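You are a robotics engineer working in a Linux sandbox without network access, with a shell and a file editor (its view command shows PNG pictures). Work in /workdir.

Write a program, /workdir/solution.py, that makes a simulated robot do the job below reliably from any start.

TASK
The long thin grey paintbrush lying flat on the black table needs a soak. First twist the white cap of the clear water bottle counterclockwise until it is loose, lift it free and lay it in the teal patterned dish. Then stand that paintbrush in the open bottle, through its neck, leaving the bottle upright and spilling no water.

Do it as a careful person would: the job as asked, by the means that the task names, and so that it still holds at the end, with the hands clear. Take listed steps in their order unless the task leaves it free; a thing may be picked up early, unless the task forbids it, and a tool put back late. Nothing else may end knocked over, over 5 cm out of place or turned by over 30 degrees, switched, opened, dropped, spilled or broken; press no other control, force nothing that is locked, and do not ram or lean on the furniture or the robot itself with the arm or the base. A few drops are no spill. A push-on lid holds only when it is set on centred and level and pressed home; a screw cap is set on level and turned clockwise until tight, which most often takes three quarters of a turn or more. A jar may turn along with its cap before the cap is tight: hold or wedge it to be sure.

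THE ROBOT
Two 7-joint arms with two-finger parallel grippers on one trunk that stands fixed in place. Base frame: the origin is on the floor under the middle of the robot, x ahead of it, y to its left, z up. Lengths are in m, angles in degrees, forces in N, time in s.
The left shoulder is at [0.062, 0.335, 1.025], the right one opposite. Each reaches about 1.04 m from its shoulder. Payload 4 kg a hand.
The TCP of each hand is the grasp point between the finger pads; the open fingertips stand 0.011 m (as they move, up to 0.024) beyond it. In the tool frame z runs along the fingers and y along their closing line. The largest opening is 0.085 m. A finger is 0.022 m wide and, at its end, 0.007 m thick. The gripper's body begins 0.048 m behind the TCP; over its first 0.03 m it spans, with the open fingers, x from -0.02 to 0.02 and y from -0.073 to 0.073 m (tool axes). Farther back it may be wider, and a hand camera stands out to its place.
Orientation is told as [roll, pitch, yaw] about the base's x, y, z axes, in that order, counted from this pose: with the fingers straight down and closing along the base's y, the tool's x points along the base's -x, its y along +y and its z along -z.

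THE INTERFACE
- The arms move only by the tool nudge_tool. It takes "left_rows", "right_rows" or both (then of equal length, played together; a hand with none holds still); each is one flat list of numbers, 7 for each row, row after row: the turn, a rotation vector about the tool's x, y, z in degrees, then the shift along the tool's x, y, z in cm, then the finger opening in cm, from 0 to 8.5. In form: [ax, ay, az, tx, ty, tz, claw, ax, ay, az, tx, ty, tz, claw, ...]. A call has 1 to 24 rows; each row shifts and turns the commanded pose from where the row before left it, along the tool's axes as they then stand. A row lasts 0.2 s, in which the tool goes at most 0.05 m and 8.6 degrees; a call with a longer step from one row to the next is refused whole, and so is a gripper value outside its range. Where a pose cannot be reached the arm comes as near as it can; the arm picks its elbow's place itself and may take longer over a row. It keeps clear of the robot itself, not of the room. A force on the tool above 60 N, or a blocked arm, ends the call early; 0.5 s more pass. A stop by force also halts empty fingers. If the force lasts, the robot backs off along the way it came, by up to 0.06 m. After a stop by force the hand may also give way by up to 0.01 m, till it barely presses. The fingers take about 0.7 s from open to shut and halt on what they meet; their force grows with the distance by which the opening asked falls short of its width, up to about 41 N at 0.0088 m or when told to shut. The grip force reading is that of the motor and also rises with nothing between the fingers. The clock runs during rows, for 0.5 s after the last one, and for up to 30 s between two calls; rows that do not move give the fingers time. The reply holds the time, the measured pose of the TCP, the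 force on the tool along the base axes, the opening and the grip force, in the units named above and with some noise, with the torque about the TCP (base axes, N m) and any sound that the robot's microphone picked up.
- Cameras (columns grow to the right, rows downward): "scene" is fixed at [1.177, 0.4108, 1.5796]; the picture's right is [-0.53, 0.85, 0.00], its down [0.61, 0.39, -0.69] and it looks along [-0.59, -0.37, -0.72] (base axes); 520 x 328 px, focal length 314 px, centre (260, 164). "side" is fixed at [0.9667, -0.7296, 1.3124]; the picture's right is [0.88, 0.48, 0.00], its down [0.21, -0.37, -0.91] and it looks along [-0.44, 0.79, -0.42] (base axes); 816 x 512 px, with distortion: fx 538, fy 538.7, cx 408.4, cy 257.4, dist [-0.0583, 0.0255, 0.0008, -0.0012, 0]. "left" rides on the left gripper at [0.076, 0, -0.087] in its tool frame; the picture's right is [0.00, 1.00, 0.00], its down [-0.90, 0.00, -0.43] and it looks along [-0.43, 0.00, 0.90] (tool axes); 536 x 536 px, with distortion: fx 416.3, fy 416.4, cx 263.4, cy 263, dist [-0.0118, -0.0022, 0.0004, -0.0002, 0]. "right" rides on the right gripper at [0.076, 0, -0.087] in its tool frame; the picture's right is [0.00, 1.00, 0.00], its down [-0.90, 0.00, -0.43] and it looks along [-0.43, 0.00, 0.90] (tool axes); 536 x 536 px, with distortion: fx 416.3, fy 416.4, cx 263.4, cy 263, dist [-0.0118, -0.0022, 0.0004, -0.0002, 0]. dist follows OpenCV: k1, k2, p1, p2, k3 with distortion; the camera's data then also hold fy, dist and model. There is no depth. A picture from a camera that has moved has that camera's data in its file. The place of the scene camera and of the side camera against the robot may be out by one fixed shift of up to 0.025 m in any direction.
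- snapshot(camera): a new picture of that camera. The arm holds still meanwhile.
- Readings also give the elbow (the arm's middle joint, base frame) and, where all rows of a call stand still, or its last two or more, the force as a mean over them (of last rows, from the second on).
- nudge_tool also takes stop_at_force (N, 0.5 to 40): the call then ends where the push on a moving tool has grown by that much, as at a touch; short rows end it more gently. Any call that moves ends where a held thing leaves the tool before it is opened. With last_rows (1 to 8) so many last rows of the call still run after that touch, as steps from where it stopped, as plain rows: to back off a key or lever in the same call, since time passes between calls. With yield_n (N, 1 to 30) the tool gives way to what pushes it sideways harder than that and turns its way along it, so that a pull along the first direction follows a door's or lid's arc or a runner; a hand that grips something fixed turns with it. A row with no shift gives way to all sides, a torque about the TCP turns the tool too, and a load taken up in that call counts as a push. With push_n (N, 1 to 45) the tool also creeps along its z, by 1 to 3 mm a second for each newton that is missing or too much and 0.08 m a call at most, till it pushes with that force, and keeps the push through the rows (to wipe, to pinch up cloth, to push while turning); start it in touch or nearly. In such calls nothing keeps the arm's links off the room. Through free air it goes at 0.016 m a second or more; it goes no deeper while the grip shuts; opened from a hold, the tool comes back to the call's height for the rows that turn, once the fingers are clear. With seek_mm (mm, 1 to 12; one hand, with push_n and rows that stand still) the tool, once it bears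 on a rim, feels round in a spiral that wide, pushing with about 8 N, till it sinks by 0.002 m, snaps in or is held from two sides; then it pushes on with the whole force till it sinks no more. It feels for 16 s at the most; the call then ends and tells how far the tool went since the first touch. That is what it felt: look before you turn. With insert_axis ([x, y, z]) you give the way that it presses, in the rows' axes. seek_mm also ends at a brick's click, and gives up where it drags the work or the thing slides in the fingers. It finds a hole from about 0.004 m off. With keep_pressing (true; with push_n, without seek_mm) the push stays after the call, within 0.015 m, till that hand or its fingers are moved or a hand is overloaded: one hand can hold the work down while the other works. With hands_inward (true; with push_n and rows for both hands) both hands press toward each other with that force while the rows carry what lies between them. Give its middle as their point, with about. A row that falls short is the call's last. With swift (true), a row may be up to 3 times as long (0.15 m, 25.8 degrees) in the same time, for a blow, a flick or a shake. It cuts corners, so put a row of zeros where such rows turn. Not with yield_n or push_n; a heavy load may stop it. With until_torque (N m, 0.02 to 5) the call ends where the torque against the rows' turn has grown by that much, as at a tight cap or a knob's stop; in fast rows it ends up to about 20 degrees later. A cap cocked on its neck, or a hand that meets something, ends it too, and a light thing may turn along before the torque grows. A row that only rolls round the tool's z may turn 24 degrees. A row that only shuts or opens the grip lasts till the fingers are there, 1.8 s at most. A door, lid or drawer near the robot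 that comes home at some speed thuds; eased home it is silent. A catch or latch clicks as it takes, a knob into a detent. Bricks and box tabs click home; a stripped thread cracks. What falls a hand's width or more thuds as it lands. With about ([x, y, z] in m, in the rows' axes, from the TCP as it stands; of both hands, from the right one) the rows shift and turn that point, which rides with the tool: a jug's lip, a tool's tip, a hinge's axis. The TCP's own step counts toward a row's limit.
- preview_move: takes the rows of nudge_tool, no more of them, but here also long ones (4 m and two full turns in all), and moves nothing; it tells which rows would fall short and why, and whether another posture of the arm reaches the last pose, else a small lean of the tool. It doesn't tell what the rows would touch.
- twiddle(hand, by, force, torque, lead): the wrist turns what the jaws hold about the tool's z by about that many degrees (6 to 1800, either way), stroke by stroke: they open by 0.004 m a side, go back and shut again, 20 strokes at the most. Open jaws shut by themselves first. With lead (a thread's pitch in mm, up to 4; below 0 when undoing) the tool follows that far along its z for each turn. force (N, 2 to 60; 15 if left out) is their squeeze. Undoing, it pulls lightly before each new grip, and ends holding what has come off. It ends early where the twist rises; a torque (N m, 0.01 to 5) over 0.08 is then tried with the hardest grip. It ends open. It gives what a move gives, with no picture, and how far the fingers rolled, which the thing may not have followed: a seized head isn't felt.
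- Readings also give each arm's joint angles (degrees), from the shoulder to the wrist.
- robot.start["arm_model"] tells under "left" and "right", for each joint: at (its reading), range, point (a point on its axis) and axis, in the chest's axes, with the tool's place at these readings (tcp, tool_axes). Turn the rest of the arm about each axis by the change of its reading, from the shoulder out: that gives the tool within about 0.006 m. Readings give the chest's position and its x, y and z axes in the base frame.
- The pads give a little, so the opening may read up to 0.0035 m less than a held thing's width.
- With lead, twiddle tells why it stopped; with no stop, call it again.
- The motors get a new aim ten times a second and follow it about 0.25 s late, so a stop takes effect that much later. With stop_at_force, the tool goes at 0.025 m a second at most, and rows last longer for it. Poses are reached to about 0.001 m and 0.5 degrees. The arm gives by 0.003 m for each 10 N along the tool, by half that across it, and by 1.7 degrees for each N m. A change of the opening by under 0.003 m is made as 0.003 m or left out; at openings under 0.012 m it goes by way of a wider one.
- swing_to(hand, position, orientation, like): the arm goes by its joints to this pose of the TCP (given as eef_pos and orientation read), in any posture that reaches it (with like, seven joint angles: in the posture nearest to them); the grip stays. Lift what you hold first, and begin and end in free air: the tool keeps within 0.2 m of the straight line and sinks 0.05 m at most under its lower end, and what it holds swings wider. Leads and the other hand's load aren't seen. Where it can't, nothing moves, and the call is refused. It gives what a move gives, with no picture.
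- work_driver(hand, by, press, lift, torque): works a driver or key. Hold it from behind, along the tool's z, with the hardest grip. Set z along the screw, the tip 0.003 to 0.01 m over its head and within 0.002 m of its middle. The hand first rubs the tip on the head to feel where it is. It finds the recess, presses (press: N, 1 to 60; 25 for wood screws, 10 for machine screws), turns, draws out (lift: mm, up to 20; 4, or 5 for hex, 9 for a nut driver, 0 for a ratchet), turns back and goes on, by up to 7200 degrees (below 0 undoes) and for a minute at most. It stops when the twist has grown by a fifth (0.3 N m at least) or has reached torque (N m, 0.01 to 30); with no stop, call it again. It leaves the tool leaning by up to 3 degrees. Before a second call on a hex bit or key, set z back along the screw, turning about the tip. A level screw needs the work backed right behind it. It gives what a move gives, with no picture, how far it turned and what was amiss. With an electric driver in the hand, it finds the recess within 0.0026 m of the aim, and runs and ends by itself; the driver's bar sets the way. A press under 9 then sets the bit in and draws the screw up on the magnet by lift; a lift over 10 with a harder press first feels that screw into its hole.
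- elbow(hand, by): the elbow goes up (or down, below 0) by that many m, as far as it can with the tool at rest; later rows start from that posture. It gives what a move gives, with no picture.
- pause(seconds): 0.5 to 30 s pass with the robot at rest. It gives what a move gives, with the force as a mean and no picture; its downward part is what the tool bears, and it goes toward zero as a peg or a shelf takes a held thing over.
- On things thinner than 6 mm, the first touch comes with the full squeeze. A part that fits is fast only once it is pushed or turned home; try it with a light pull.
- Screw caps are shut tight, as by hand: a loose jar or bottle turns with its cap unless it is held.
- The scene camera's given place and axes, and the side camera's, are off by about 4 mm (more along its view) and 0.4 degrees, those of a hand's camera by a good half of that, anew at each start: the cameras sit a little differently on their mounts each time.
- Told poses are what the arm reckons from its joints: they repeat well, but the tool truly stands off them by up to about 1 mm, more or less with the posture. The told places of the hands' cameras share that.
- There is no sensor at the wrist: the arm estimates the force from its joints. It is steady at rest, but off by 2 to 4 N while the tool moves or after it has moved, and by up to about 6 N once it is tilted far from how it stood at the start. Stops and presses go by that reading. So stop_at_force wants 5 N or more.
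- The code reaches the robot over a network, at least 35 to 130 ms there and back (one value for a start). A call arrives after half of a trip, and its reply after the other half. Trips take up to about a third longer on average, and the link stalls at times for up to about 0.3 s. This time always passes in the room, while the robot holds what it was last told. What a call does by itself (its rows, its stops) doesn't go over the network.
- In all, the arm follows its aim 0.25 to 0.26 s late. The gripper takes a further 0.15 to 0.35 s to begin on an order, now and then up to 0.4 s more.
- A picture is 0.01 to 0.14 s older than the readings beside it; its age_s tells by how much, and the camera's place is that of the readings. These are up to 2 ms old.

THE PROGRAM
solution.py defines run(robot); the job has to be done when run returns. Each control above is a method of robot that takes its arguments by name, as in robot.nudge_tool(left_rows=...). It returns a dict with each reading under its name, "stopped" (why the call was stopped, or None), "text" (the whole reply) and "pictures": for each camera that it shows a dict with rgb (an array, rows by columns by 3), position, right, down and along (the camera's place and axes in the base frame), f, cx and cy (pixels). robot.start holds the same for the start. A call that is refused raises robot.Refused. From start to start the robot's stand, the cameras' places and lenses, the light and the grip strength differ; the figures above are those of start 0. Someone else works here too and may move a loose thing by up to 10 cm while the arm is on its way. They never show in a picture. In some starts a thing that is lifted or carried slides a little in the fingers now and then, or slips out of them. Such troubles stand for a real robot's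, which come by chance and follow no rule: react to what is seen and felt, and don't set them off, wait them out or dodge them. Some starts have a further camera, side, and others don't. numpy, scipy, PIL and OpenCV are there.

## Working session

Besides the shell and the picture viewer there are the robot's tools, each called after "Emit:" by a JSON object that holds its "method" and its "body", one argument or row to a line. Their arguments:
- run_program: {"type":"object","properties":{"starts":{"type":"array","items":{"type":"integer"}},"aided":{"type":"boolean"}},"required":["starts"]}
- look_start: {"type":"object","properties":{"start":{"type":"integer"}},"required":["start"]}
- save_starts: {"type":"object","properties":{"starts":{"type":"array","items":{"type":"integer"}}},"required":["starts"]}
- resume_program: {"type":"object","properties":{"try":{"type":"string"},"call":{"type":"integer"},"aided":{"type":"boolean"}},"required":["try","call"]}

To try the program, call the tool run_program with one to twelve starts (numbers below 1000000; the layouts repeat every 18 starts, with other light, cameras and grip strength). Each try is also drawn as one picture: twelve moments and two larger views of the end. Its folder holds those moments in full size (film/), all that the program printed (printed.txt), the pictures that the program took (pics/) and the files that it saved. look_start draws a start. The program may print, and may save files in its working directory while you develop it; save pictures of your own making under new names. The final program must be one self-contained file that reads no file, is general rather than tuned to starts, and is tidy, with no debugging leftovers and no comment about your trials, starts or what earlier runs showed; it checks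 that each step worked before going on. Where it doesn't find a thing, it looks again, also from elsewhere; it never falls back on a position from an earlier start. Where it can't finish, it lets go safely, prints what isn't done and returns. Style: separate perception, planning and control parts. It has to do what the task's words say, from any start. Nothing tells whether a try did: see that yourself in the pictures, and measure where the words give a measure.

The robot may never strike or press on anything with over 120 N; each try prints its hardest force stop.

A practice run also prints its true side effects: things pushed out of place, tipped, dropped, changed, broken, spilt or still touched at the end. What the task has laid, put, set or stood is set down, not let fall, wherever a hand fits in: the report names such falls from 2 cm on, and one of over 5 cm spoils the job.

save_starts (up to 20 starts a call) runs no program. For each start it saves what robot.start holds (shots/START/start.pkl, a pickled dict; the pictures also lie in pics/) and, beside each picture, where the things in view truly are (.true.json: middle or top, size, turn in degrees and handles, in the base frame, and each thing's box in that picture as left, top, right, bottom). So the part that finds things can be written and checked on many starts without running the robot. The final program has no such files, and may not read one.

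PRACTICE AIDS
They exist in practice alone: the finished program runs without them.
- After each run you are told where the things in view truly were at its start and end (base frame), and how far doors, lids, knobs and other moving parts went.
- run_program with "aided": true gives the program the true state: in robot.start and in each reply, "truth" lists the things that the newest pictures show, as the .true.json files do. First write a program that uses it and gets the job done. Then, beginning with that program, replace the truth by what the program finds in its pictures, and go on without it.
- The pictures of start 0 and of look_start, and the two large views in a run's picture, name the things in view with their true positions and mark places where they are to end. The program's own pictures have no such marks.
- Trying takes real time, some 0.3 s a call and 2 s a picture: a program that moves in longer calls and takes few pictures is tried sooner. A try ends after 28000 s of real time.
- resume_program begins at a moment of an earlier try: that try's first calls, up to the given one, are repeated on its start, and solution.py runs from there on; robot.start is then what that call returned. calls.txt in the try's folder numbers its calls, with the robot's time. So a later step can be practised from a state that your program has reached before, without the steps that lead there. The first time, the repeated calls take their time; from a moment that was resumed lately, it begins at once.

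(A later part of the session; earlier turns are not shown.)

View /tmp/m_scene0.png

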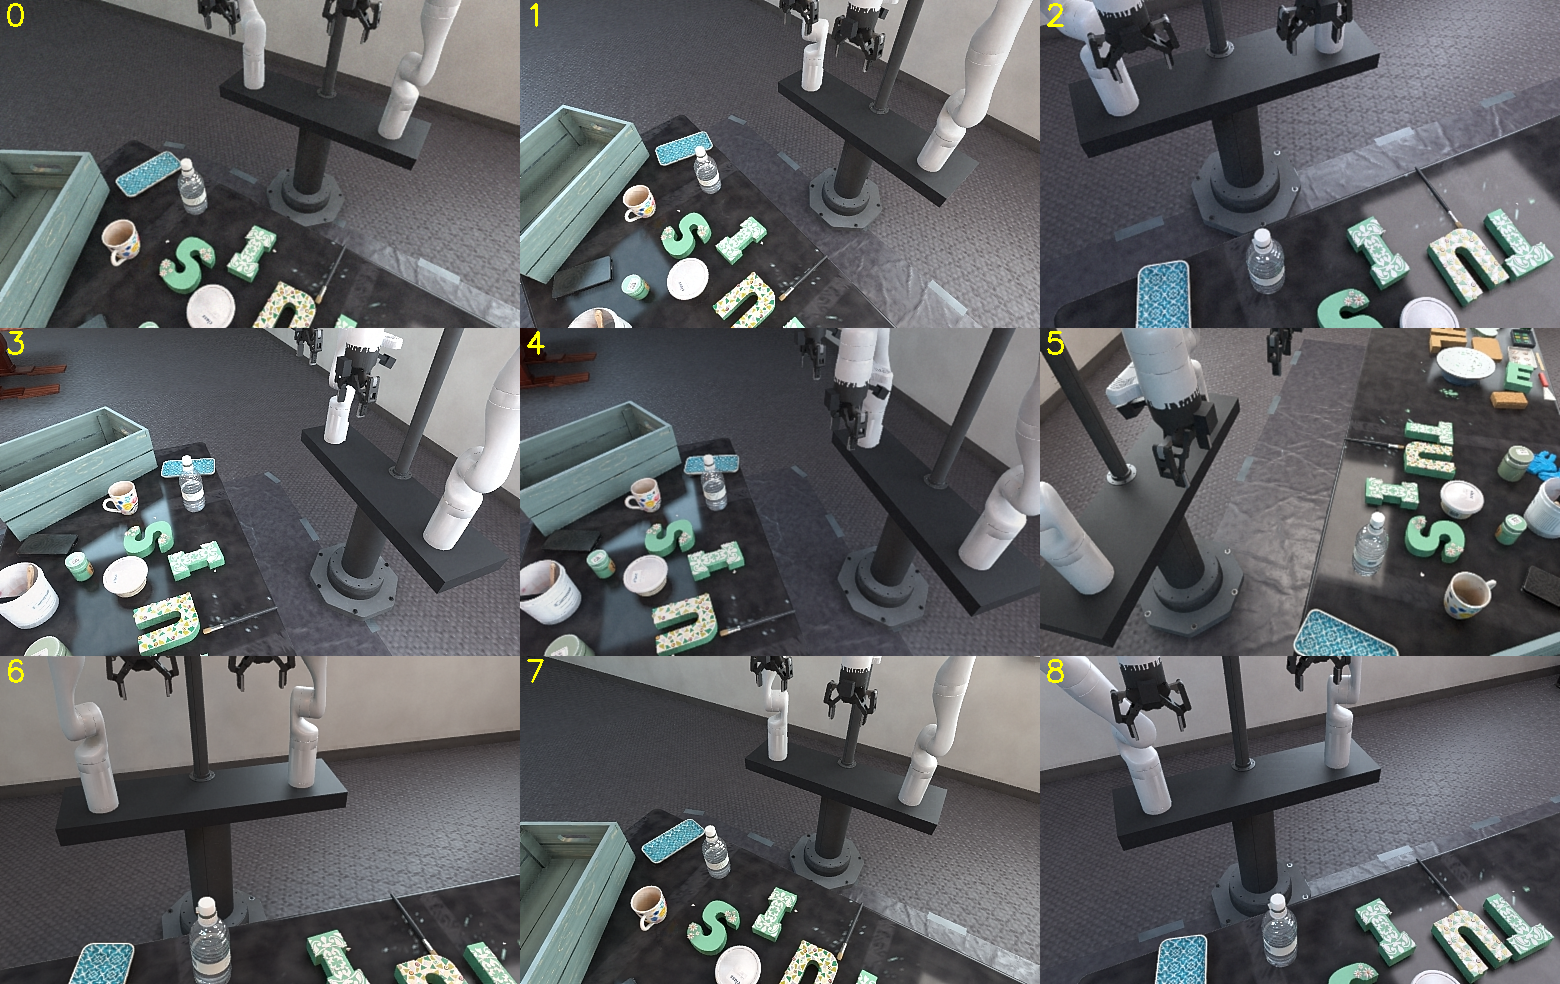

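View /tmp/m_scene1.png

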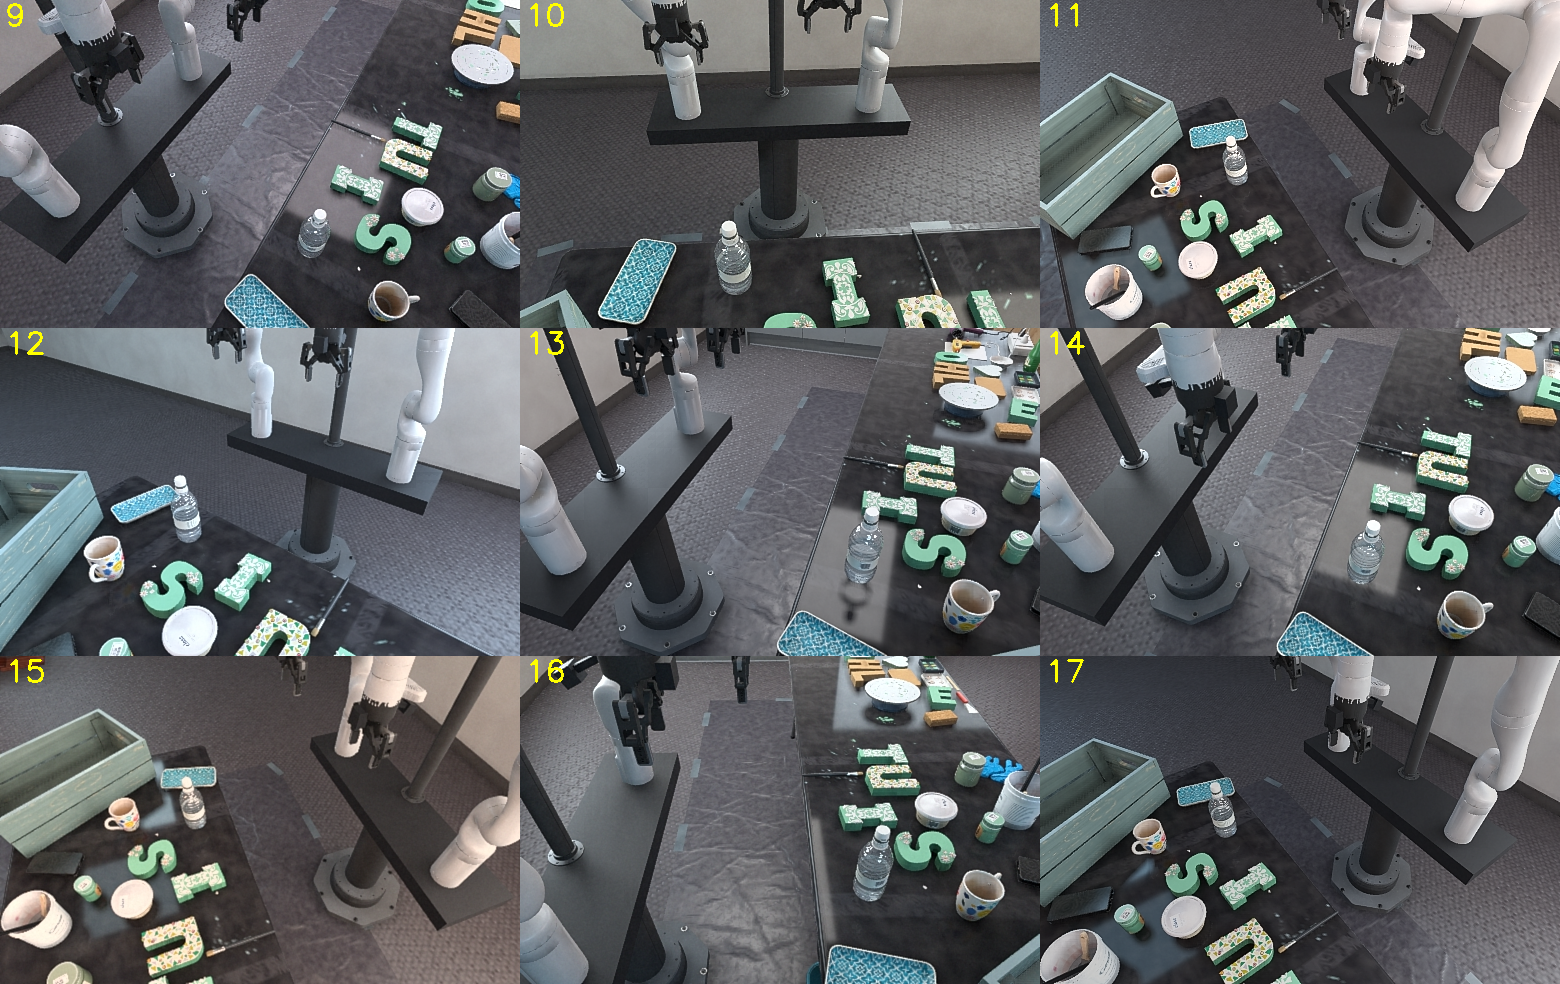

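View /tmp/m_right0.png

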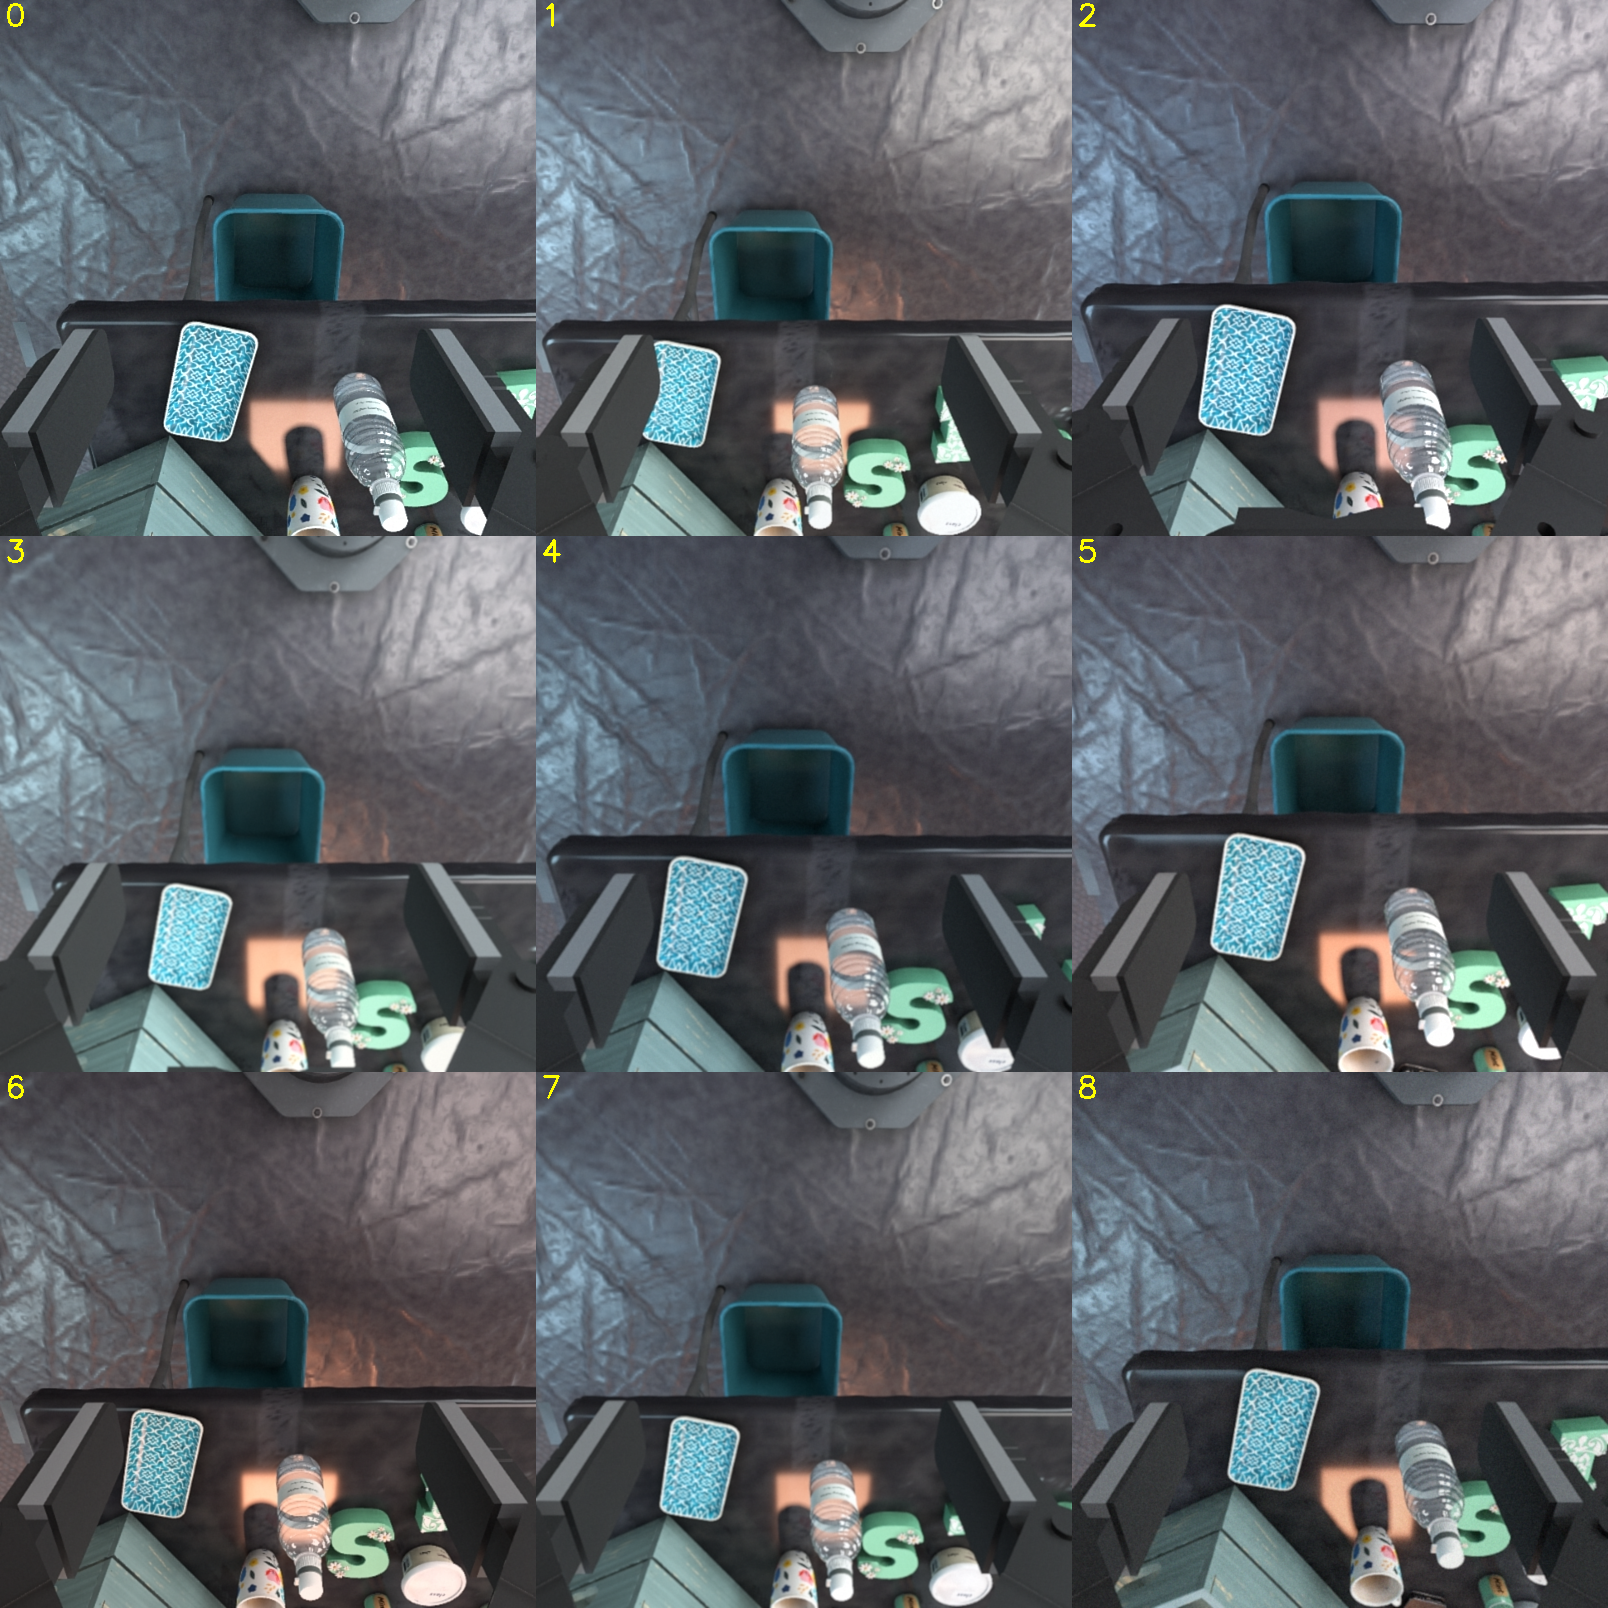

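```bash
cd /workdir; python3 -c "
import pickle,json,glob
import numpy as np, cv2
from scipy.spatial.transform import Rotation as Ro
np.set_printoptions(precision=4,suppress=True,linewidth=200)
for i in range(18):
    s=pickle.load(open(f'shots/{i}/start.pkl','rb'))
    print(i,s['left_joint angles'],s['right_joint angles'])
    for h in ('left','right'):
        p=s['pictures'][h]
        R=Ro.from_euler('xyz',s[h+'_orientation'],degrees=True).as_matrix()@np.diag([-1,1,-1.])
        print('     ',h,R.T@(p['position']-np.array(s[h+'_eef_pos'])),R.T@p['along'],p['f'],p.get('dist'),p.get('model'))
"
```

```text
0 [26.6, 3.6, -5.2, 73.3, 0.3, 103.1, 148.3] [-41.4, 18.1, -79.6, 80.1, 17.9, 96.2, 144.3]
      left [ 0.0758  0.0002 -0.0879] [-0.4287  0.0006  0.9034] 416.3 [-0.0118 -0.0022  0.0004 -0.0002  0.    ] radial
      right [ 0.0758  0.0002 -0.0864] [-0.4282  0.0005  0.9037] 416.3 [-0.0118 -0.0022  0.0004 -0.0002  0.    ] radial
1 [40.0, 12.5, 1.4, 63.4, -0.3, 104.0, 141.5] [31.2, 1.8, 0.9, 77.7, 0.0, 100.5, 149.7]
      left [ 0.0756 -0.     -0.0878] [-0.4295  0.0006  0.9031] 416.3 [-0.0118 -0.0022  0.0004 -0.0002  0.    ] radial
      right [ 0.0759  0.0002 -0.0864] [-0.4303  0.0003  0.9027] 416.3 [-0.0118 -0.0022  0.0004 -0.0002  0.    ] radial
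2 [19.4, 22.1, -20.3, 67.6, 7.5, 91.6, 141.9] [-45.7, 23.3, -88.5, 87.6, 23.3, 91.7, 138.0]
      left [ 0.0756  0.0001 -0.0878] [-0.4303  0.001   0.9027] 416.3 [-0.0118 -0.0022  0.0004 -0.0002  0.    ] radial
      right [ 0.0757  0.0002 -0.0864] [-0.4306  0.0007  0.9025] 416.3 [-0.0118 -0.0022  0.0004 -0.0002  0.    ] radial
3 [22.6, 6.5, -13.8, 78.8, 1.5, 94.8, 143.9] [22.6, -1.2, -4.8, 82.2, -0.4, 98.8, 152.4]
      left [ 0.0758  0.     -0.0879] [-0.4301 -0.0007  0.9028] 416.3 [-0.0118 -0.0022  0.0004 -0.0002  0.    ] radial
      right [ 0.0761  0.0002 -0.0862] [-0.4304 -0.0009  0.9027] 416.3 [-0.0118 -0.0022  0.0004 -0.0002  0.    ] radial
4 [14.2, 20.6, -24.7, 70.3, 8.5, 90.9, 142.6] [-32.9, 15.5, -67.8, 79.0, 14.3, 94.9, 147.1]
      left [ 0.076   0.0001 -0.088 ] [-0.43    0.0011  0.9028] 416.3 [-0.0118 -0.0022  0.0004 -0.0002  0.    ] radial
      right [ 0.0759  0.0005 -0.0862] [-0.4304  0.0007  0.9027] 416.3 [-0.0118 -0.0022  0.0004 -0.0002  0.    ] radial
5 [6.8, 16.2, -26.8, 76.3, 7.2, 89.0, 147.3] [-47.8, 21.3, -89.5, 82.3, 21.5, 97.0, 141.0]
      left [ 0.0753  0.0001 -0.0882] [-0.4311 -0.0001  0.9023] 416.3 [-0.0118 -0.0022  0.0004 -0.0002  0.    ] radial
      right [ 0.0752  0.0002 -0.0858] [-0.4318 -0.0007  0.902 ] 416.3 [-0.0118 -0.0022  0.0004 -0.0002  0.    ] radial
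6 [31.5, 8.7, -5.7, 70.5, 0.9, 100.7, 143.1] [32.5, 4.3, 0.0, 76.2, 0.0, 99.5, 147.4]
      left [ 0.0754  0.0003 -0.0881] [-0.4303  0.      0.9026] 416.3 [-0.0118 -0.0022  0.0004 -0.0002  0.    ] radial
      right [ 0.0756  0.0005 -0.0859] [-0.4297  0.0003  0.9029] 416.3 [-0.0118 -0.0022  0.0004 -0.0002  0.    ] radial
7 [39.1, 10.9, 1.2, 70.4, -0.2, 98.7, 141.9] [27.2, -2.3, 0.5, 80.3, 0.0, 102.0, 153.4]
      left [ 0.0759 -0.0001 -0.0881] [-0.429   0.0013  0.9033] 416.3 [-0.0118 -0.0022  0.0004 -0.0002  0.    ] radial
      right [ 0.0758  0.0002 -0.0859] [-0.4294  0.0017  0.9031] 416.3 [-0.0118 -0.0022  0.0004 -0.0002  0.    ] radial
8 [27.7, 10.3, -11.8, 65.7, 2.2, 104.1, 141.2] [121.1, -27.9, 70.2, 83.7, 27.1, 104.7, 134.1]
      left [ 0.0761 -0.0003 -0.0881] [-0.4307 -0.0008  0.9025] 416.3 [-0.0118 -0.0022  0.0004 -0.0002  0.    ] radial
      right [ 0.0758 -0.0001 -0.086 ] [-0.4295 -0.0002  0.9031] 416.3 [-0.0118 -0.0022  0.0004 -0.0002  0.    ] radial
9 [-2.6, 11.8, -30.8, 74.9, 6.0, 95.0, 152.9] [31.4, 2.2, 1.0, 75.5, 0.0, 102.2, 149.5]
      left [ 0.0754  0.     -0.0881] [-0.4308 -0.001   0.9025] 416.3 [-0.0118 -0.0022  0.0004 -0.0002  0.    ] radial
      right [ 0.0753 -0.0002 -0.086 ] [-0.4309 -0.0005  0.9024] 416.3 [-0.0118 -0.0022  0.0004 -0.0002  0.    ] radial
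10 [33.0, 9.4, -4.8, 71.9, 0.8, 98.7, 142.4] [122.1, -28.2, 75.0, 92.9, 27.3, 94.3, 133.2]
      left [ 0.0758 -0.0002 -0.088 ] [-0.4311  0.0007  0.9023] 416.3 [-0.0118 -0.0022  0.0004 -0.0002  0.    ] radial
      right [ 0.0758 -0.0001 -0.0861] [-0.4312 -0.0014  0.9023] 416.3 [-0.0118 -0.0022  0.0004 -0.0002  0.    ] radial
11 [32.3, 8.0, -4.4, 75.7, 0.6, 96.3, 143.4] [39.5, -1.4, 11.4, 79.3, 0.3, 101.9, 151.8]
      left [ 0.0756 -0.0001 -0.088 ] [-0.4298 -0.0003  0.9029] 416.3 [-0.0118 -0.0022  0.0004 -0.0002  0.    ] radial
      right [ 0.0757 -0.0004 -0.0861] [-0.4294  0.0005  0.9032] 416.3 [-0.0118 -0.0022  0.0004 -0.0002  0.    ] radial
12 [34.7, 8.6, -2.2, 78.4, 0.4, 93.0, 143.1] [-24.1, 12.4, -54.8, 74.3, 10.2, 98.3, 151.5]
      left [ 0.0759 -0.     -0.0878] [-0.4317  0.001   0.902 ] 416.3 [-0.0118 -0.0022  0.0004 -0.0002  0.    ] radial
      right [ 0.0758  0.0001 -0.0862] [-0.4322  0.001   0.9018] 416.3 [-0.0118 -0.0022  0.0004 -0.0002  0.    ] radial
13 [36.5, 12.7, -4.6, 72.4, 1.1, 94.9, 139.2] [30.7, 1.4, 0.7, 77.6, 0.0, 100.9, 150.1]
      left [ 0.0752  0.0001 -0.0879] [-0.4291  0.0021  0.9033] 416.3 [-0.0118 -0.0022  0.0004 -0.0002  0.    ] radial
      right [ 0.0755  0.0002 -0.0862] [-0.4302  0.0018  0.9027] 416.3 [-0.0118 -0.0022  0.0004 -0.0002  0.    ] radial
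14 [7.6, 17.8, -28.4, 74.4, 8.3, 89.8, 145.2] [-19.4, 14.1, -52.2, 78.5, 10.9, 92.6, 148.6]
      left [ 0.076   0.0005 -0.0881] [-0.4306 -0.0003  0.9025] 416.3 [-0.0118 -0.0022  0.0004 -0.0002  0.    ] radial
      right [ 0.0757  0.     -0.0862] [-0.4309  0.0011  0.9025] 416.3 [-0.0118 -0.0022  0.0004 -0.0002  0.    ] radial
15 [22.8, 7.7, -15.0, 78.4, 2.0, 94.2, 142.5] [-29.8, 12.3, -59.9, 78.3, 10.8, 95.3, 151.4]
      left [ 0.0752 -0.     -0.088 ] [-0.4302 -0.0003  0.9027] 416.3 [-0.0118 -0.0022  0.0004 -0.0002  0.    ] radial
      right [ 0.0755 -0.0003 -0.0859] [-0.43   -0.0005  0.9029] 416.3 [-0.0118 -0.0022  0.0004 -0.0002  0.    ] radial
16 [2.3, 14.4, -29.0, 78.9, 7.0, 88.4, 149.3] [79.2, -5.6, 47.0, 78.9, 4.2, 104.9, 148.7]
      left [ 0.0753  0.     -0.0883] [-0.4319  0.      0.902 ] 416.3 [-0.0118 -0.0022  0.0004 -0.0002  0.    ] radial
      right [ 0.0755 -0.     -0.086 ] [-0.4309  0.0005  0.9024] 416.3 [-0.0118 -0.0022  0.0004 -0.0002  0.    ] radial
17 [9.9, 19.8, -28.8, 72.1, 9.4, 90.5, 142.8] [-50.5, 21.7, -92.0, 83.8, 21.8, 96.4, 141.0]
      left [ 0.0755  0.0004 -0.0883] [-0.4313  0.0001  0.9022] 416.3 [-0.0118 -0.0022  0.0004 -0.0002  0.    ] radial
      right [ 0.0752  0.0003 -0.0861] [-0.4319  0.0002  0.9019] 416.3 [-0.0118 -0.0022  0.0004 -0.0002  0.    ] radial
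```

View /tmp/m_left0.png

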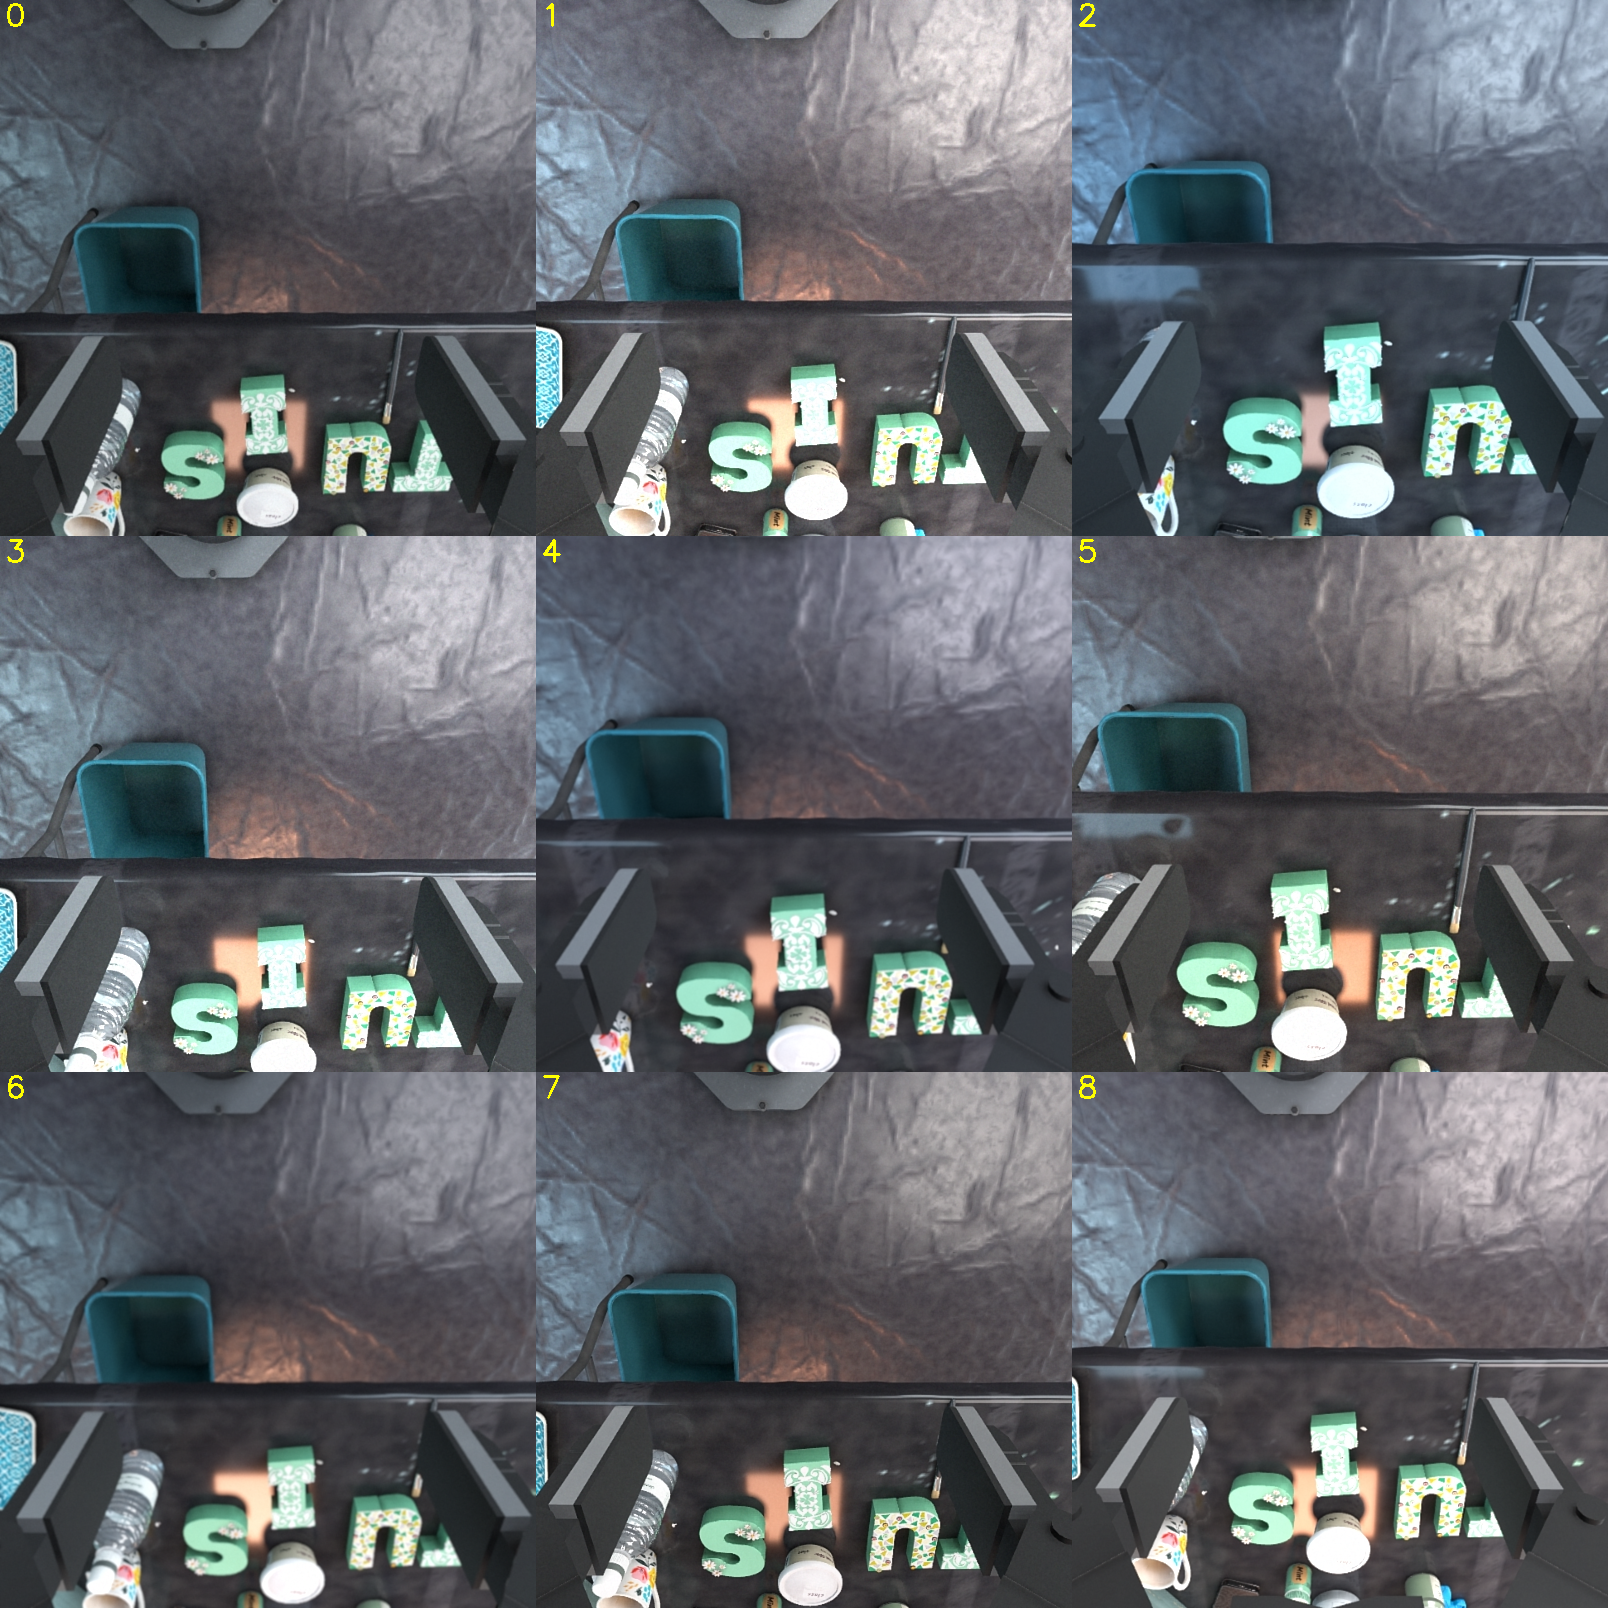

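```bash
mkdir -p /workdir/dev; cd /workdir; cat > dev/base.py <<'EOF'
import pickle
import numpy as np, cv2
from scipy.spatial.transform import Rotation as Rot
np.set_printoptions(precision=4,suppress=True,linewidth=200)
DOWN=np.diag([-1.,1.,-1.])
def rpy(r=0,p=0,y=0): return Rot.from_euler('xyz',[r,p,y],degrees=True).as_matrix()@DOWN
def to_rpy(R): return Rot.from_matrix(R@DOWN).as_euler('xyz',degrees=True)
class Arm:
    def __init__(s,m,chest=(0,0,1.025)):
        s.q0=np.array(m['at']); s.ax=np.array(m['axis']); s.ax/=np.linalg.norm(s.ax,axis=1)[:,None]
        s.pt=np.array(m['point'])+chest; s.rng=np.array(m['range']); s.tcp=np.array(m['tcp'])+chest; s.R=np.array(m['tool_axes']).T
    def fk(s,q):
        R=np.eye(3); t=np.zeros(3); A=[];P=[]
        for i in range(7):
            A.append(R@s.ax[i]); P.append(R@s.pt[i]+t)
            Ri=Rot.from_rotvec(s.ax[i]*np.radians(q[i]-s.q0[i])).as_matrix()
            t=t+R@(s.pt[i]-Ri@s.pt[i]); R=R@Ri
        return R@s.tcp+t,R@s.R,np.array(A),np.array(P)
    def ik(s,p,R,q,it=100,margin=3):
        q=np.array(q,float)
        for _ in range(it):
            pp,RR,A,P=s.fk(q)
            e=np.r_[p-pp,0.3*Rot.from_matrix(R@RR.T).as_rotvec()]
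            if np.linalg.norm(e)<1e-4: return q,True
            J=np.vstack([np.cross(A,pp-P).T,0.3*A.T])
            d=np.degrees(J.T@np.linalg.solve(J@J.T+1e-4*np.eye(6),e)); d*=min(1,15/np.abs(d).max())
            q=np.clip(q+d,s.rng[:,0]+margin,s.rng[:,1]-margin)
        return q,False
class Bot:
    def __init__(s,robot): s.r=robot; s.last=robot.start; s.n=0; s.open={h:min(8.5,robot.start[h+'_opening']*100) for h in('left','right')}
    def pose(s,h): return np.array(s.last[h+'_eef_pos']),rpy(*s.last[h+'_orientation'])
    def rows(s,h,p,R,step=0.04,ang=7.5):
        p0,R0=s.pose(h); rv=Rot.from_matrix(R0.T@R).as_rotvec()
        n=int(max(1,np.ceil(np.linalg.norm(p-p0)/step),np.ceil(np.degrees(np.linalg.norm(rv))/ang)))
        out=[]
        for i in range(n):
            Ri=R0@Rot.from_rotvec(rv*i/n).as_matrix()
            out.append(list(np.degrees(rv)/n)+list(Ri.T@(p-p0)/n*100)+[s.open[h]])
        return out
    def call(s,name,**k):
        r=getattr(s.r,name)(**k); s.last={**s.last,**r}; return r
    def move(s,h,p,R,step=0.04,**k):
        p=np.array(p,float); rows=s.rows(h,p,R,step)
        for i in range(0,len(rows),24):
            r=s.call('nudge_tool',**{h+'_rows':[float(x) for row in rows[i:i+24] for x in row]},**k)
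            if r['stopped']: break
        p1,R1=s.pose(h)
        print('move',h,p,'err mm',(p1-p)*1000,'deg %.2f'%np.degrees(Rot.from_matrix(R1.T@R).magnitude()),'q',r[h+'_joint angles'],'F',r[h+'_force'],r['stopped'],list(r.get('pictures',{})),r['clock'])
        return r
    def grip(s,h,cm,n=1):
        s.open[h]=cm; r=s.call('nudge_tool',**{h+'_rows':[0,0,0,0,0,0,cm]*n})
        print('grip',h,cm,r[h+'_opening'],r[h+'_grip_force'],r[h+'_force'],r[h+'_wrist_torque'],r[h+'_eef_pos'],r['stopped'],r['clock']); return r
    def snap(s,c,name):
        r=s.call('snapshot',camera=c); p=r['pictures'][c]
        pickle.dump(dict(pic=p,state={k:v for k,v in s.last.items() if k not in('pictures','arm_model')}),open(f'd_{name}.pkl','wb'))
        return p
EOF
cat > dev/ik1.py <<'EOF'
from base import *
s=pickle.load(open('/workdir/shots/0/start.pkl','rb'))
L=Arm(s['arm_model']['left']);Rr=Arm(s['arm_model']['right'])
def path(A,q,poses):
    for p,e in poses:
        p0,R0,_,_=A.fk(q); R=rpy(*e); rv=Rot.from_matrix(R0.T@R).as_rotvec(); ok=True
        for t in np.linspace(0,1,15):
            q,o=A.ik(p0+(np.array(p)-p0)*t,R0@Rot.from_rotvec(rv*t).as_matrix(),q); ok&=o
        P=A.fk(q)[3]
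        print(p,e,ok,q.round(),'elbow',P[3].round(2),'wrist',P[5].round(2))
    return q
print('left')
for yaw in (-20,-40,-60):
  for pitch in (-90,-70,-55):
    path(L,L.q0,[((0.77,-0.09,0.83),(0,pitch,yaw))])
print('brush')
for pitch in (0,-30,-45,-60): path(L,L.q0,[((0.66,0.37,0.76),(0,pitch,0))])
print('right')
path(Rr,Rr.q0,[((0.77,-0.09,0.94),(0,0,0)),((0.77,-0.09,0.94),(0,0,90)),((0.77,-0.09,0.94),(0,0,180)),((0.77,-0.09,0.94),(0,0,270))])
EOF
cd dev; python3 ik1.py
```

```text
left
(0.77, -0.09, 0.83) (0, -90, -20) True [ 39.  77.   4.  82. 161.  69.   4.] elbow [0.38 0.08 1.12] wrist [0.48 0.02 0.83]
(0.77, -0.09, 0.83) (0, -70, -20) True [ 69.  84.  67.  86.  10. -32. 101.] elbow [ 0.22 -0.06  1.06] wrist [0.5  0.01 0.94]
(0.77, -0.09, 0.83) (0, -55, -20) True [ 52.  63.  33.  78.  28. -11. 120.] elbow [0.3  0.04 1.21] wrist [ 0.53 -0.    1.01]
(0.77, -0.09, 0.83) (0, -90, -40) True [ 40.  79.  25.  83.   5. -73. 154.] elbow [0.38 0.07 1.1 ] wrist [0.53 0.11 0.83]
(0.77, -0.09, 0.83) (0, -70, -40) True [ 26.  64.   1.  85.  21. -41. 168.] elbow [0.4  0.17 1.21] wrist [0.55 0.1  0.94]
(0.77, -0.09, 0.83) (0, -55, -40) True [ 20.  61. -13.  77.  26. -11. 172.] elbow [0.41 0.21 1.23] wrist [0.58 0.07 1.01]
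(0.77, -0.09, 0.83) (0, -90, -60) False [  4.  82. -22.  69.  62. -56. 166.] elbow [0.48 0.3  1.08] wrist [0.62 0.18 0.83]
(0.77, -0.09, 0.83) (0, -70, -60) False [ -7.  82. -54.  71.  90. -11. 160.] elbow [0.47 0.39 1.09] wrist [0.62 0.16 0.94]
(0.77, -0.09, 0.83) (0, -55, -60) False [ -7.  94. -93.  65.  92.  36. 172.] elbow [0.48 0.4  1.  ] wrist [0.64 0.13 1.01]
brush
(0.66, 0.37, 0.76) (0, 0, 0) True [-12.  58. -18.  70.  18.  55. 172.] elbow [0.41 0.41 1.25] wrist [0.66 0.37 1.07]
(0.66, 0.37, 0.76) (0, -30, 0) True [ -7.  47.  -3. 107.  14.  -4. 172.] elbow [0.37 0.37 1.31] wrist [0.51 0.37 1.03]
(0.66, 0.37, 0.76) (0, -45, 0) True [ -3.  51.   5. 119.  12. -36. 172.] elbow [0.39 0.35 1.29] wrist [0.44 0.37 0.98]
(0.66, 0.37, 0.76) (0, -60, 0) True [ 15.  66.  29. 126.  12. -71. 152.] elbow [0.43 0.24 1.2 ] wrist [0.39 0.37 0.91]
right
(0.77, -0.09, 0.94) (0, 0, 0) False [ 25.  88. -24.   5.  31. 114. 172.] elbow [ 0.44 -0.15  1.04] wrist [ 0.72 -0.    1.03]
(0.77, -0.09, 0.94) (0, 0, 90) False [  22.   53. -152.    5.  130.   97.  172.] elbow [ 0.38 -0.22  1.28] wrist [ 0.59 -0.13  1.49]
(0.77, -0.09, 0.94) (0, 0, 180) False [   6.   43. -172.    5.  117.  109.  172.] elbow [ 0.35 -0.32  1.33] wrist [ 0.54 -0.3   1.58]
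(0.77, -0.09, 0.94) (0, 0, 270) False [  23.   57. -171.    5.  172.   92.   71.] elbow [ 0.39 -0.21  1.26] wrist [ 0.62 -0.11  1.45]
```

```bash
cd /workdir; cat >> dev/base.py <<'EOF'
def aim(head,tilt):
    a,t=np.radians([head,tilt])
    z=np.array([np.sin(t)*np.cos(a),np.sin(t)*np.sin(a),-np.cos(t)]); x=np.array([np.cos(t)*np.cos(a),np.cos(t)*np.sin(a),np.sin(t)])
    return np.c_[x,np.cross(z,x),z]
def swing(b,h,p,R,seed):
    A=Arm(b.r.start['arm_model'][h]); q,ok=A.ik(np.array(p,float),R,seed)
    r=b.call('swing_to',hand=h,position=[float(x) for x in p],orientation=[float(x) for x in to_rpy(R)],like=[float(x) for x in q])
    print('swing',h,ok,q.round(),r[h+'_joint angles'],r[h+'_eef_pos'],r['clock'],r['stopped']); return r
EOF
cat > dev/e1.py <<'EOF'
def run(robot):
    b=Bot(robot)
    r=swing(b,'left',(0.6,0.33,1.05),aim(0,35),[0,20,0,90,0,40,0]); print(r['text']); print(r.keys())
    b.snap('left','l0')
    swing(b,'right',(0.6,-0.2,1.1),aim(10,45),[10,20,0,90,0,40,0])
    b.snap('right','r0')
    r=b.move('right',(0.75,-0.097,1.01),aim(19,30)); print(r['text'])
    b.snap('right','r1')
    b.move('right',(0.75,-0.097,1.01),aim(-30,30))
    b.snap('right','r2')
    b.move('right',(0.75,-0.097,1.01),aim(70,30))
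    b.snap('right','r3')
    b.move('right',(0.66,-0.2,1.0),aim(50,80))
    b.move('right',(0.71,-0.16,0.90),aim(50,90))
    b.snap('right','r4')
    b.move('right',(0.68,-0.3,0.95),aim(0,35))
    b.snap('right','r5')
    b.move('left',(0.66,0.37,0.87),aim(0,30))
    b.snap('left','l1')
    b.move('left',(0.63,0.37,0.80),aim(0,30))
    b.snap('left','l2')
    b.grip('left',0)
    b.snap('left','l3')
EOF
cat dev/base.py dev/e1.py > solution.py
```

```text
(no output)
```

Emit:
{"method": "run_program", "body": {
  "starts": [0],
  "aided": true
}}

```text
start 0: the program ran to its end; ended at 37 s after 21 calls; force stops 0; side effects: none; picture: runs/002_start0/film.png
truly, at the start (base frame, m): water bottle middle [0.77, -0.09, 0.832], turned -90.0 degrees; grey paintbrush middle [0.74, 0.37, 0.746], turned 0.0 degrees
truly, at the end (base frame, m): water bottle middle [0.77, -0.09, 0.832], turned -90.0 degrees; grey paintbrush middle [0.74, 0.37, 0.746], turned 0.0 degrees; patterned dish middle [0.752, -0.314, 0.75], turned 166.0 degrees; bottle cap middle [0.77, -0.092, 0.934], turned -90.0 degrees; stencilled serif letter middle [0.813, 0.157, 0.755], turned -90.0 degrees; mosaic letter middle [0.918, 0.323, 0.755], turned -90.0 degrees; stencilled tee letter middle [0.915, 0.449, 0.755], turned -90.0 degrees; filler crumb middle [0.912, -0.082, 0.741], turned -39.0 degrees; flowered mug middle [1.011, -0.145, 0.791], turned -154.0 degrees; tub lid middle [1.004, 0.161, 0.789], turned -144.0 degrees; filler tub middle [1.004, 0.161, 0.765], turned -144.0 degrees
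t_keys(['stopped', 'text', 'clock', 'left_eef_pos', 'left_orientation', 'left_force', 'left_wrist_torque', 'left_opening', 'left_grip_force', 'left_joint angles', 'left_elbow', 'right_eef_pos', 'right_orientation', 'right_force', 'right_wrist_torque', 'right_opening', 'right_grip_force', 'right_joint angles', 'right_elbow', 'chest position', 'chest axes', 'truth', 'pictures'])
swing right True [ 18.   7.   3. 107.   9.  22. -13.] [15.1, 6.5, -0.4, 106.7, 10.2, 22.1, -13.5] [0.5996, -0.2001, 1.1003] 17.0 None
move right [ 0.75  -0.097  1.01 ] err mm [ 0.6  0.  -1.3] deg 0.48 q [16.8, 40.0, -3.5, 62.9, 3.2, 47.6, -1.5] F [-1.7, 0.6, 0.5] None [] 19.0
clock: 19.0
left_eef_pos: [0.5996, 0.3302, 1.0498]
left_orientation: [0.2, 35.0, -179.9]
left_force: [-0.2, 0.4, 0.7]
left_wrist_torque: [0.1, 0.04, -0.04]
left_opening: 0.0853
left_grip_force: 0.1
left_joint angles: [1.2, 10.6, 1.9, 104.8, -1.7, 29.6, 1.7]
left_elbow: [0.1379, 0.3341, 1.4379]
right_eef_pos: [0.7506, -0.097, 1.0087]
right_orientation: [0.2, 29.6, -161.1]
right_force: [-1.7, 0.6, 0.5]
right_wrist_torque: [0.0, -0.19, -0.13]
right_opening: 0.0853
right_grip_force: 0.0
right_joint angles: [16.8, 40.0, -3.5, 62.9, 3.2, 47.6, -1.5]
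right_elbow: [0.3199, -0.2571, 1.347]
right joints allow a turn about the tool's z of: [200.0, -200.0]
chest position: [-0.0, 0.0, 1.025]
chest axes: [[1.0, 0.0001, 0.0], [-0.0001, 1.0, 0.0], [0.0, 0.0, 1.0]]
move right [ 0.75  -0.097  1.01 ] err mm [-0.3 -0.2  1.1] deg 0.35 q [36.5, 50.3, 21.7, 44.0, 8.3, 69.8, -56.7] F [-0.4, 0.8, 0.8] None [] 21.2
move right [ 0.75  -0.097  1.01 ] err mm [-0.1 -0.6 -0.1] deg 0.54 q [-1.0, 54.1, -28.7, 39.6, -2.4, 72.6, 57.5] F [-0.5, -1.0, -0.1] None [] 24.7
move right [ 0.66 -0.2   1.  ] err mm [-0.3  0.3 -0.3] deg 0.51 q [-56.7, 80.2, -83.3, 111.0, -21.6, -3.3, 104.2] F [1.1, 0.4, -0.5] None [] 27.2
move right [ 0.71 -0.16  0.9 ] err mm [1.1 0.8 0.5] deg 0.61 q [-49.1, 110.2, -87.5, 99.4, -4.5, -0.5, 114.9] F [1.4, 1.0, -0.4] None [] 28.4
move right [ 0.68 -0.3   0.95] err mm [ 0.1 -0.1  0.2] deg 0.40 q [-37.6, 54.0, -78.4, 98.4, -92.6, -57.7, 113.9] F [-1.1, 0.4, 0.7] None [] 31.6
move left [0.66 0.37 0.87] err mm [0.3 0.5 0.3] deg 0.28 q [-7.5, 34.5, -3.0, 103.8, -5.4, 11.8, 10.7] F [0.1, 0.7, 1.1] None [] 33.3
move left [0.63 0.37 0.8 ] err mm [0.3 0.  0.3] deg 0.47 q [-8.3, 40.3, -4.2, 111.8, -5.3, -1.6, 11.0] F [0.2, -0.5, 0.7] None [] 34.6
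grip left 0 0.0 22.4 [0.3, -0.6, 0.8] [0.15, 0.27, 0.04] [0.6303, 0.37, 0.8002] None 36.5
```

```bash
cd /workdir; ls runs/002_start0 runs/002_start0/*/; cat runs/002_start0/calls.txt | cut -c1-150 | head -8; head -c 900 runs/002_start0/printed.txt; cat > dev/mont.py <<'EOF'
import sys,pickle,cv2,numpy as np,os
def load(f):
    if f.endswith('.pkl'): return pickle.load(open(f,'rb'))['pic']['rgb'][:,:,::-1].copy()
    return cv2.imread(f)
def mont(ims,out,nc=3,names=None):
    h=max(i.shape[0] for i in ims); w=max(i.shape[1] for i in ims); nr=-(-len(ims)//nc)
    m=np.zeros((nr*h,nc*w,3),np.uint8)
    for k,i in enumerate(ims):
        i=np.ascontiguousarray(i).copy()
        if names: cv2.putText(i,str(names[k]),(3,14),0,0.45,(0,255,255),1)
        m[k//nc*h:k//nc*h+i.shape[0],k%nc*w:k%nc*w+i.shape[1]]=i
    cv2.imwrite(out,m)
if __name__=='__main__':
    fs=sys.argv[3:]; mont([load(f) for f in fs],sys.argv[1],int(sys.argv[2]),[os.path.basename(f) for f in fs])
EOF
d=runs/002_start0; python3 dev/mont.py /tmp/a.png 3 $(find $d -name 'd_r*.pkl'|sort); python3 dev/mont.py /tmp/b.png 2 $(find $d -name 'd_l*.pkl'|sort)
```

```text
runs/002_start0:
calls.txt
d_l0.pkl
d_l1.pkl
d_l2.pkl
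d_l3.pkl
d_r0.pkl
d_r1.pkl
d_r2.pkl
d_r3.pkl
d_r4.pkl
d_r5.pkl
film
film.png
pics
printed.txt
solution.py

runs/002_start0/film/:
00_0s.png
01_0s.png
02_8s.png
03_8s.png
04_17s.png
05_17s.png
06_25s.png
07_25s.png
08_32s.png
09_32s.png
10_37s.png
11_37s.png

runs/002_start0/pics/:
000_left.json
000_left.png
000_right.json
000_right.png
000_scene.json
000_scene.png
000_side.json
000_side.png
003_left.json
003_left.png
006_right.json
006_right.png
008_right.json
008_right.png
010_right.json
010_right.png
013_right.json
013_right.png
016_right.json
016_right.png
019_right.json
019_right.png
021_left.json
021_left.png
023_left.json
023_left.png
025_left.json
025_left.png
1 8.2 s swing_to
2 8.3 s snapshot
3 17.0 s swing_to
4 17.1 s snapshot
5 19.0 s nudge_tool
6 19.1 s snapshot
7 21.2 s nudge_tool
8 21.3 s snapshot
swing left True [ -1.  11.  -0. 105.  -0.  30.   0.] [1.8, 10.7, 2.2, 104.5, -0.8, 30.0, 0.9] [0.5996, 0.3299, 1.0498] 8.2 None
clock: 8.2
left_eef_pos: [0.5996, 0.3299, 1.0498]
left_orientation: [-0.3, 34.8, 179.8]
left_force: [-0.5, -0.2, 1.8]
left_wrist_torque: [0.17, 0.11, 0.08]
left_opening: 0.0853
left_grip_force: 0.1
left_joint angles: [1.8, 10.7, 2.2, 104.5, -0.8, 30.0, 0.9]
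left_elbow: [0.1388, 0.3329, 1.438]
right_eef_pos: [0.3965, -0.2332, 1.1529]
right_orientation: [0.0, 0.0, 0.0]
right_force: [-0.1, -0.3, -0.6]
right_wrist_torque: [0.05, 0.01, 0.01]
right_opening: 0.0853
right_grip_force: 0.0
right_joint angles: [-41.4, 18.1, -79.6, 80.1, 17.9, 96.2, 144.3]
right_elbow: [0.1469, -0.4209, 1.4271]
chest position: [-0.0, 0.0, 1.025]
chest axes: [[1.0, 0.0, 0.0], [0.0, 1.0, 0.0], [0.0, 0.0, 1.0]]
dict_keys(['stopped', 'text', 'clock', 'left_eef_pos', 'left_orientation', 'left_fo
```

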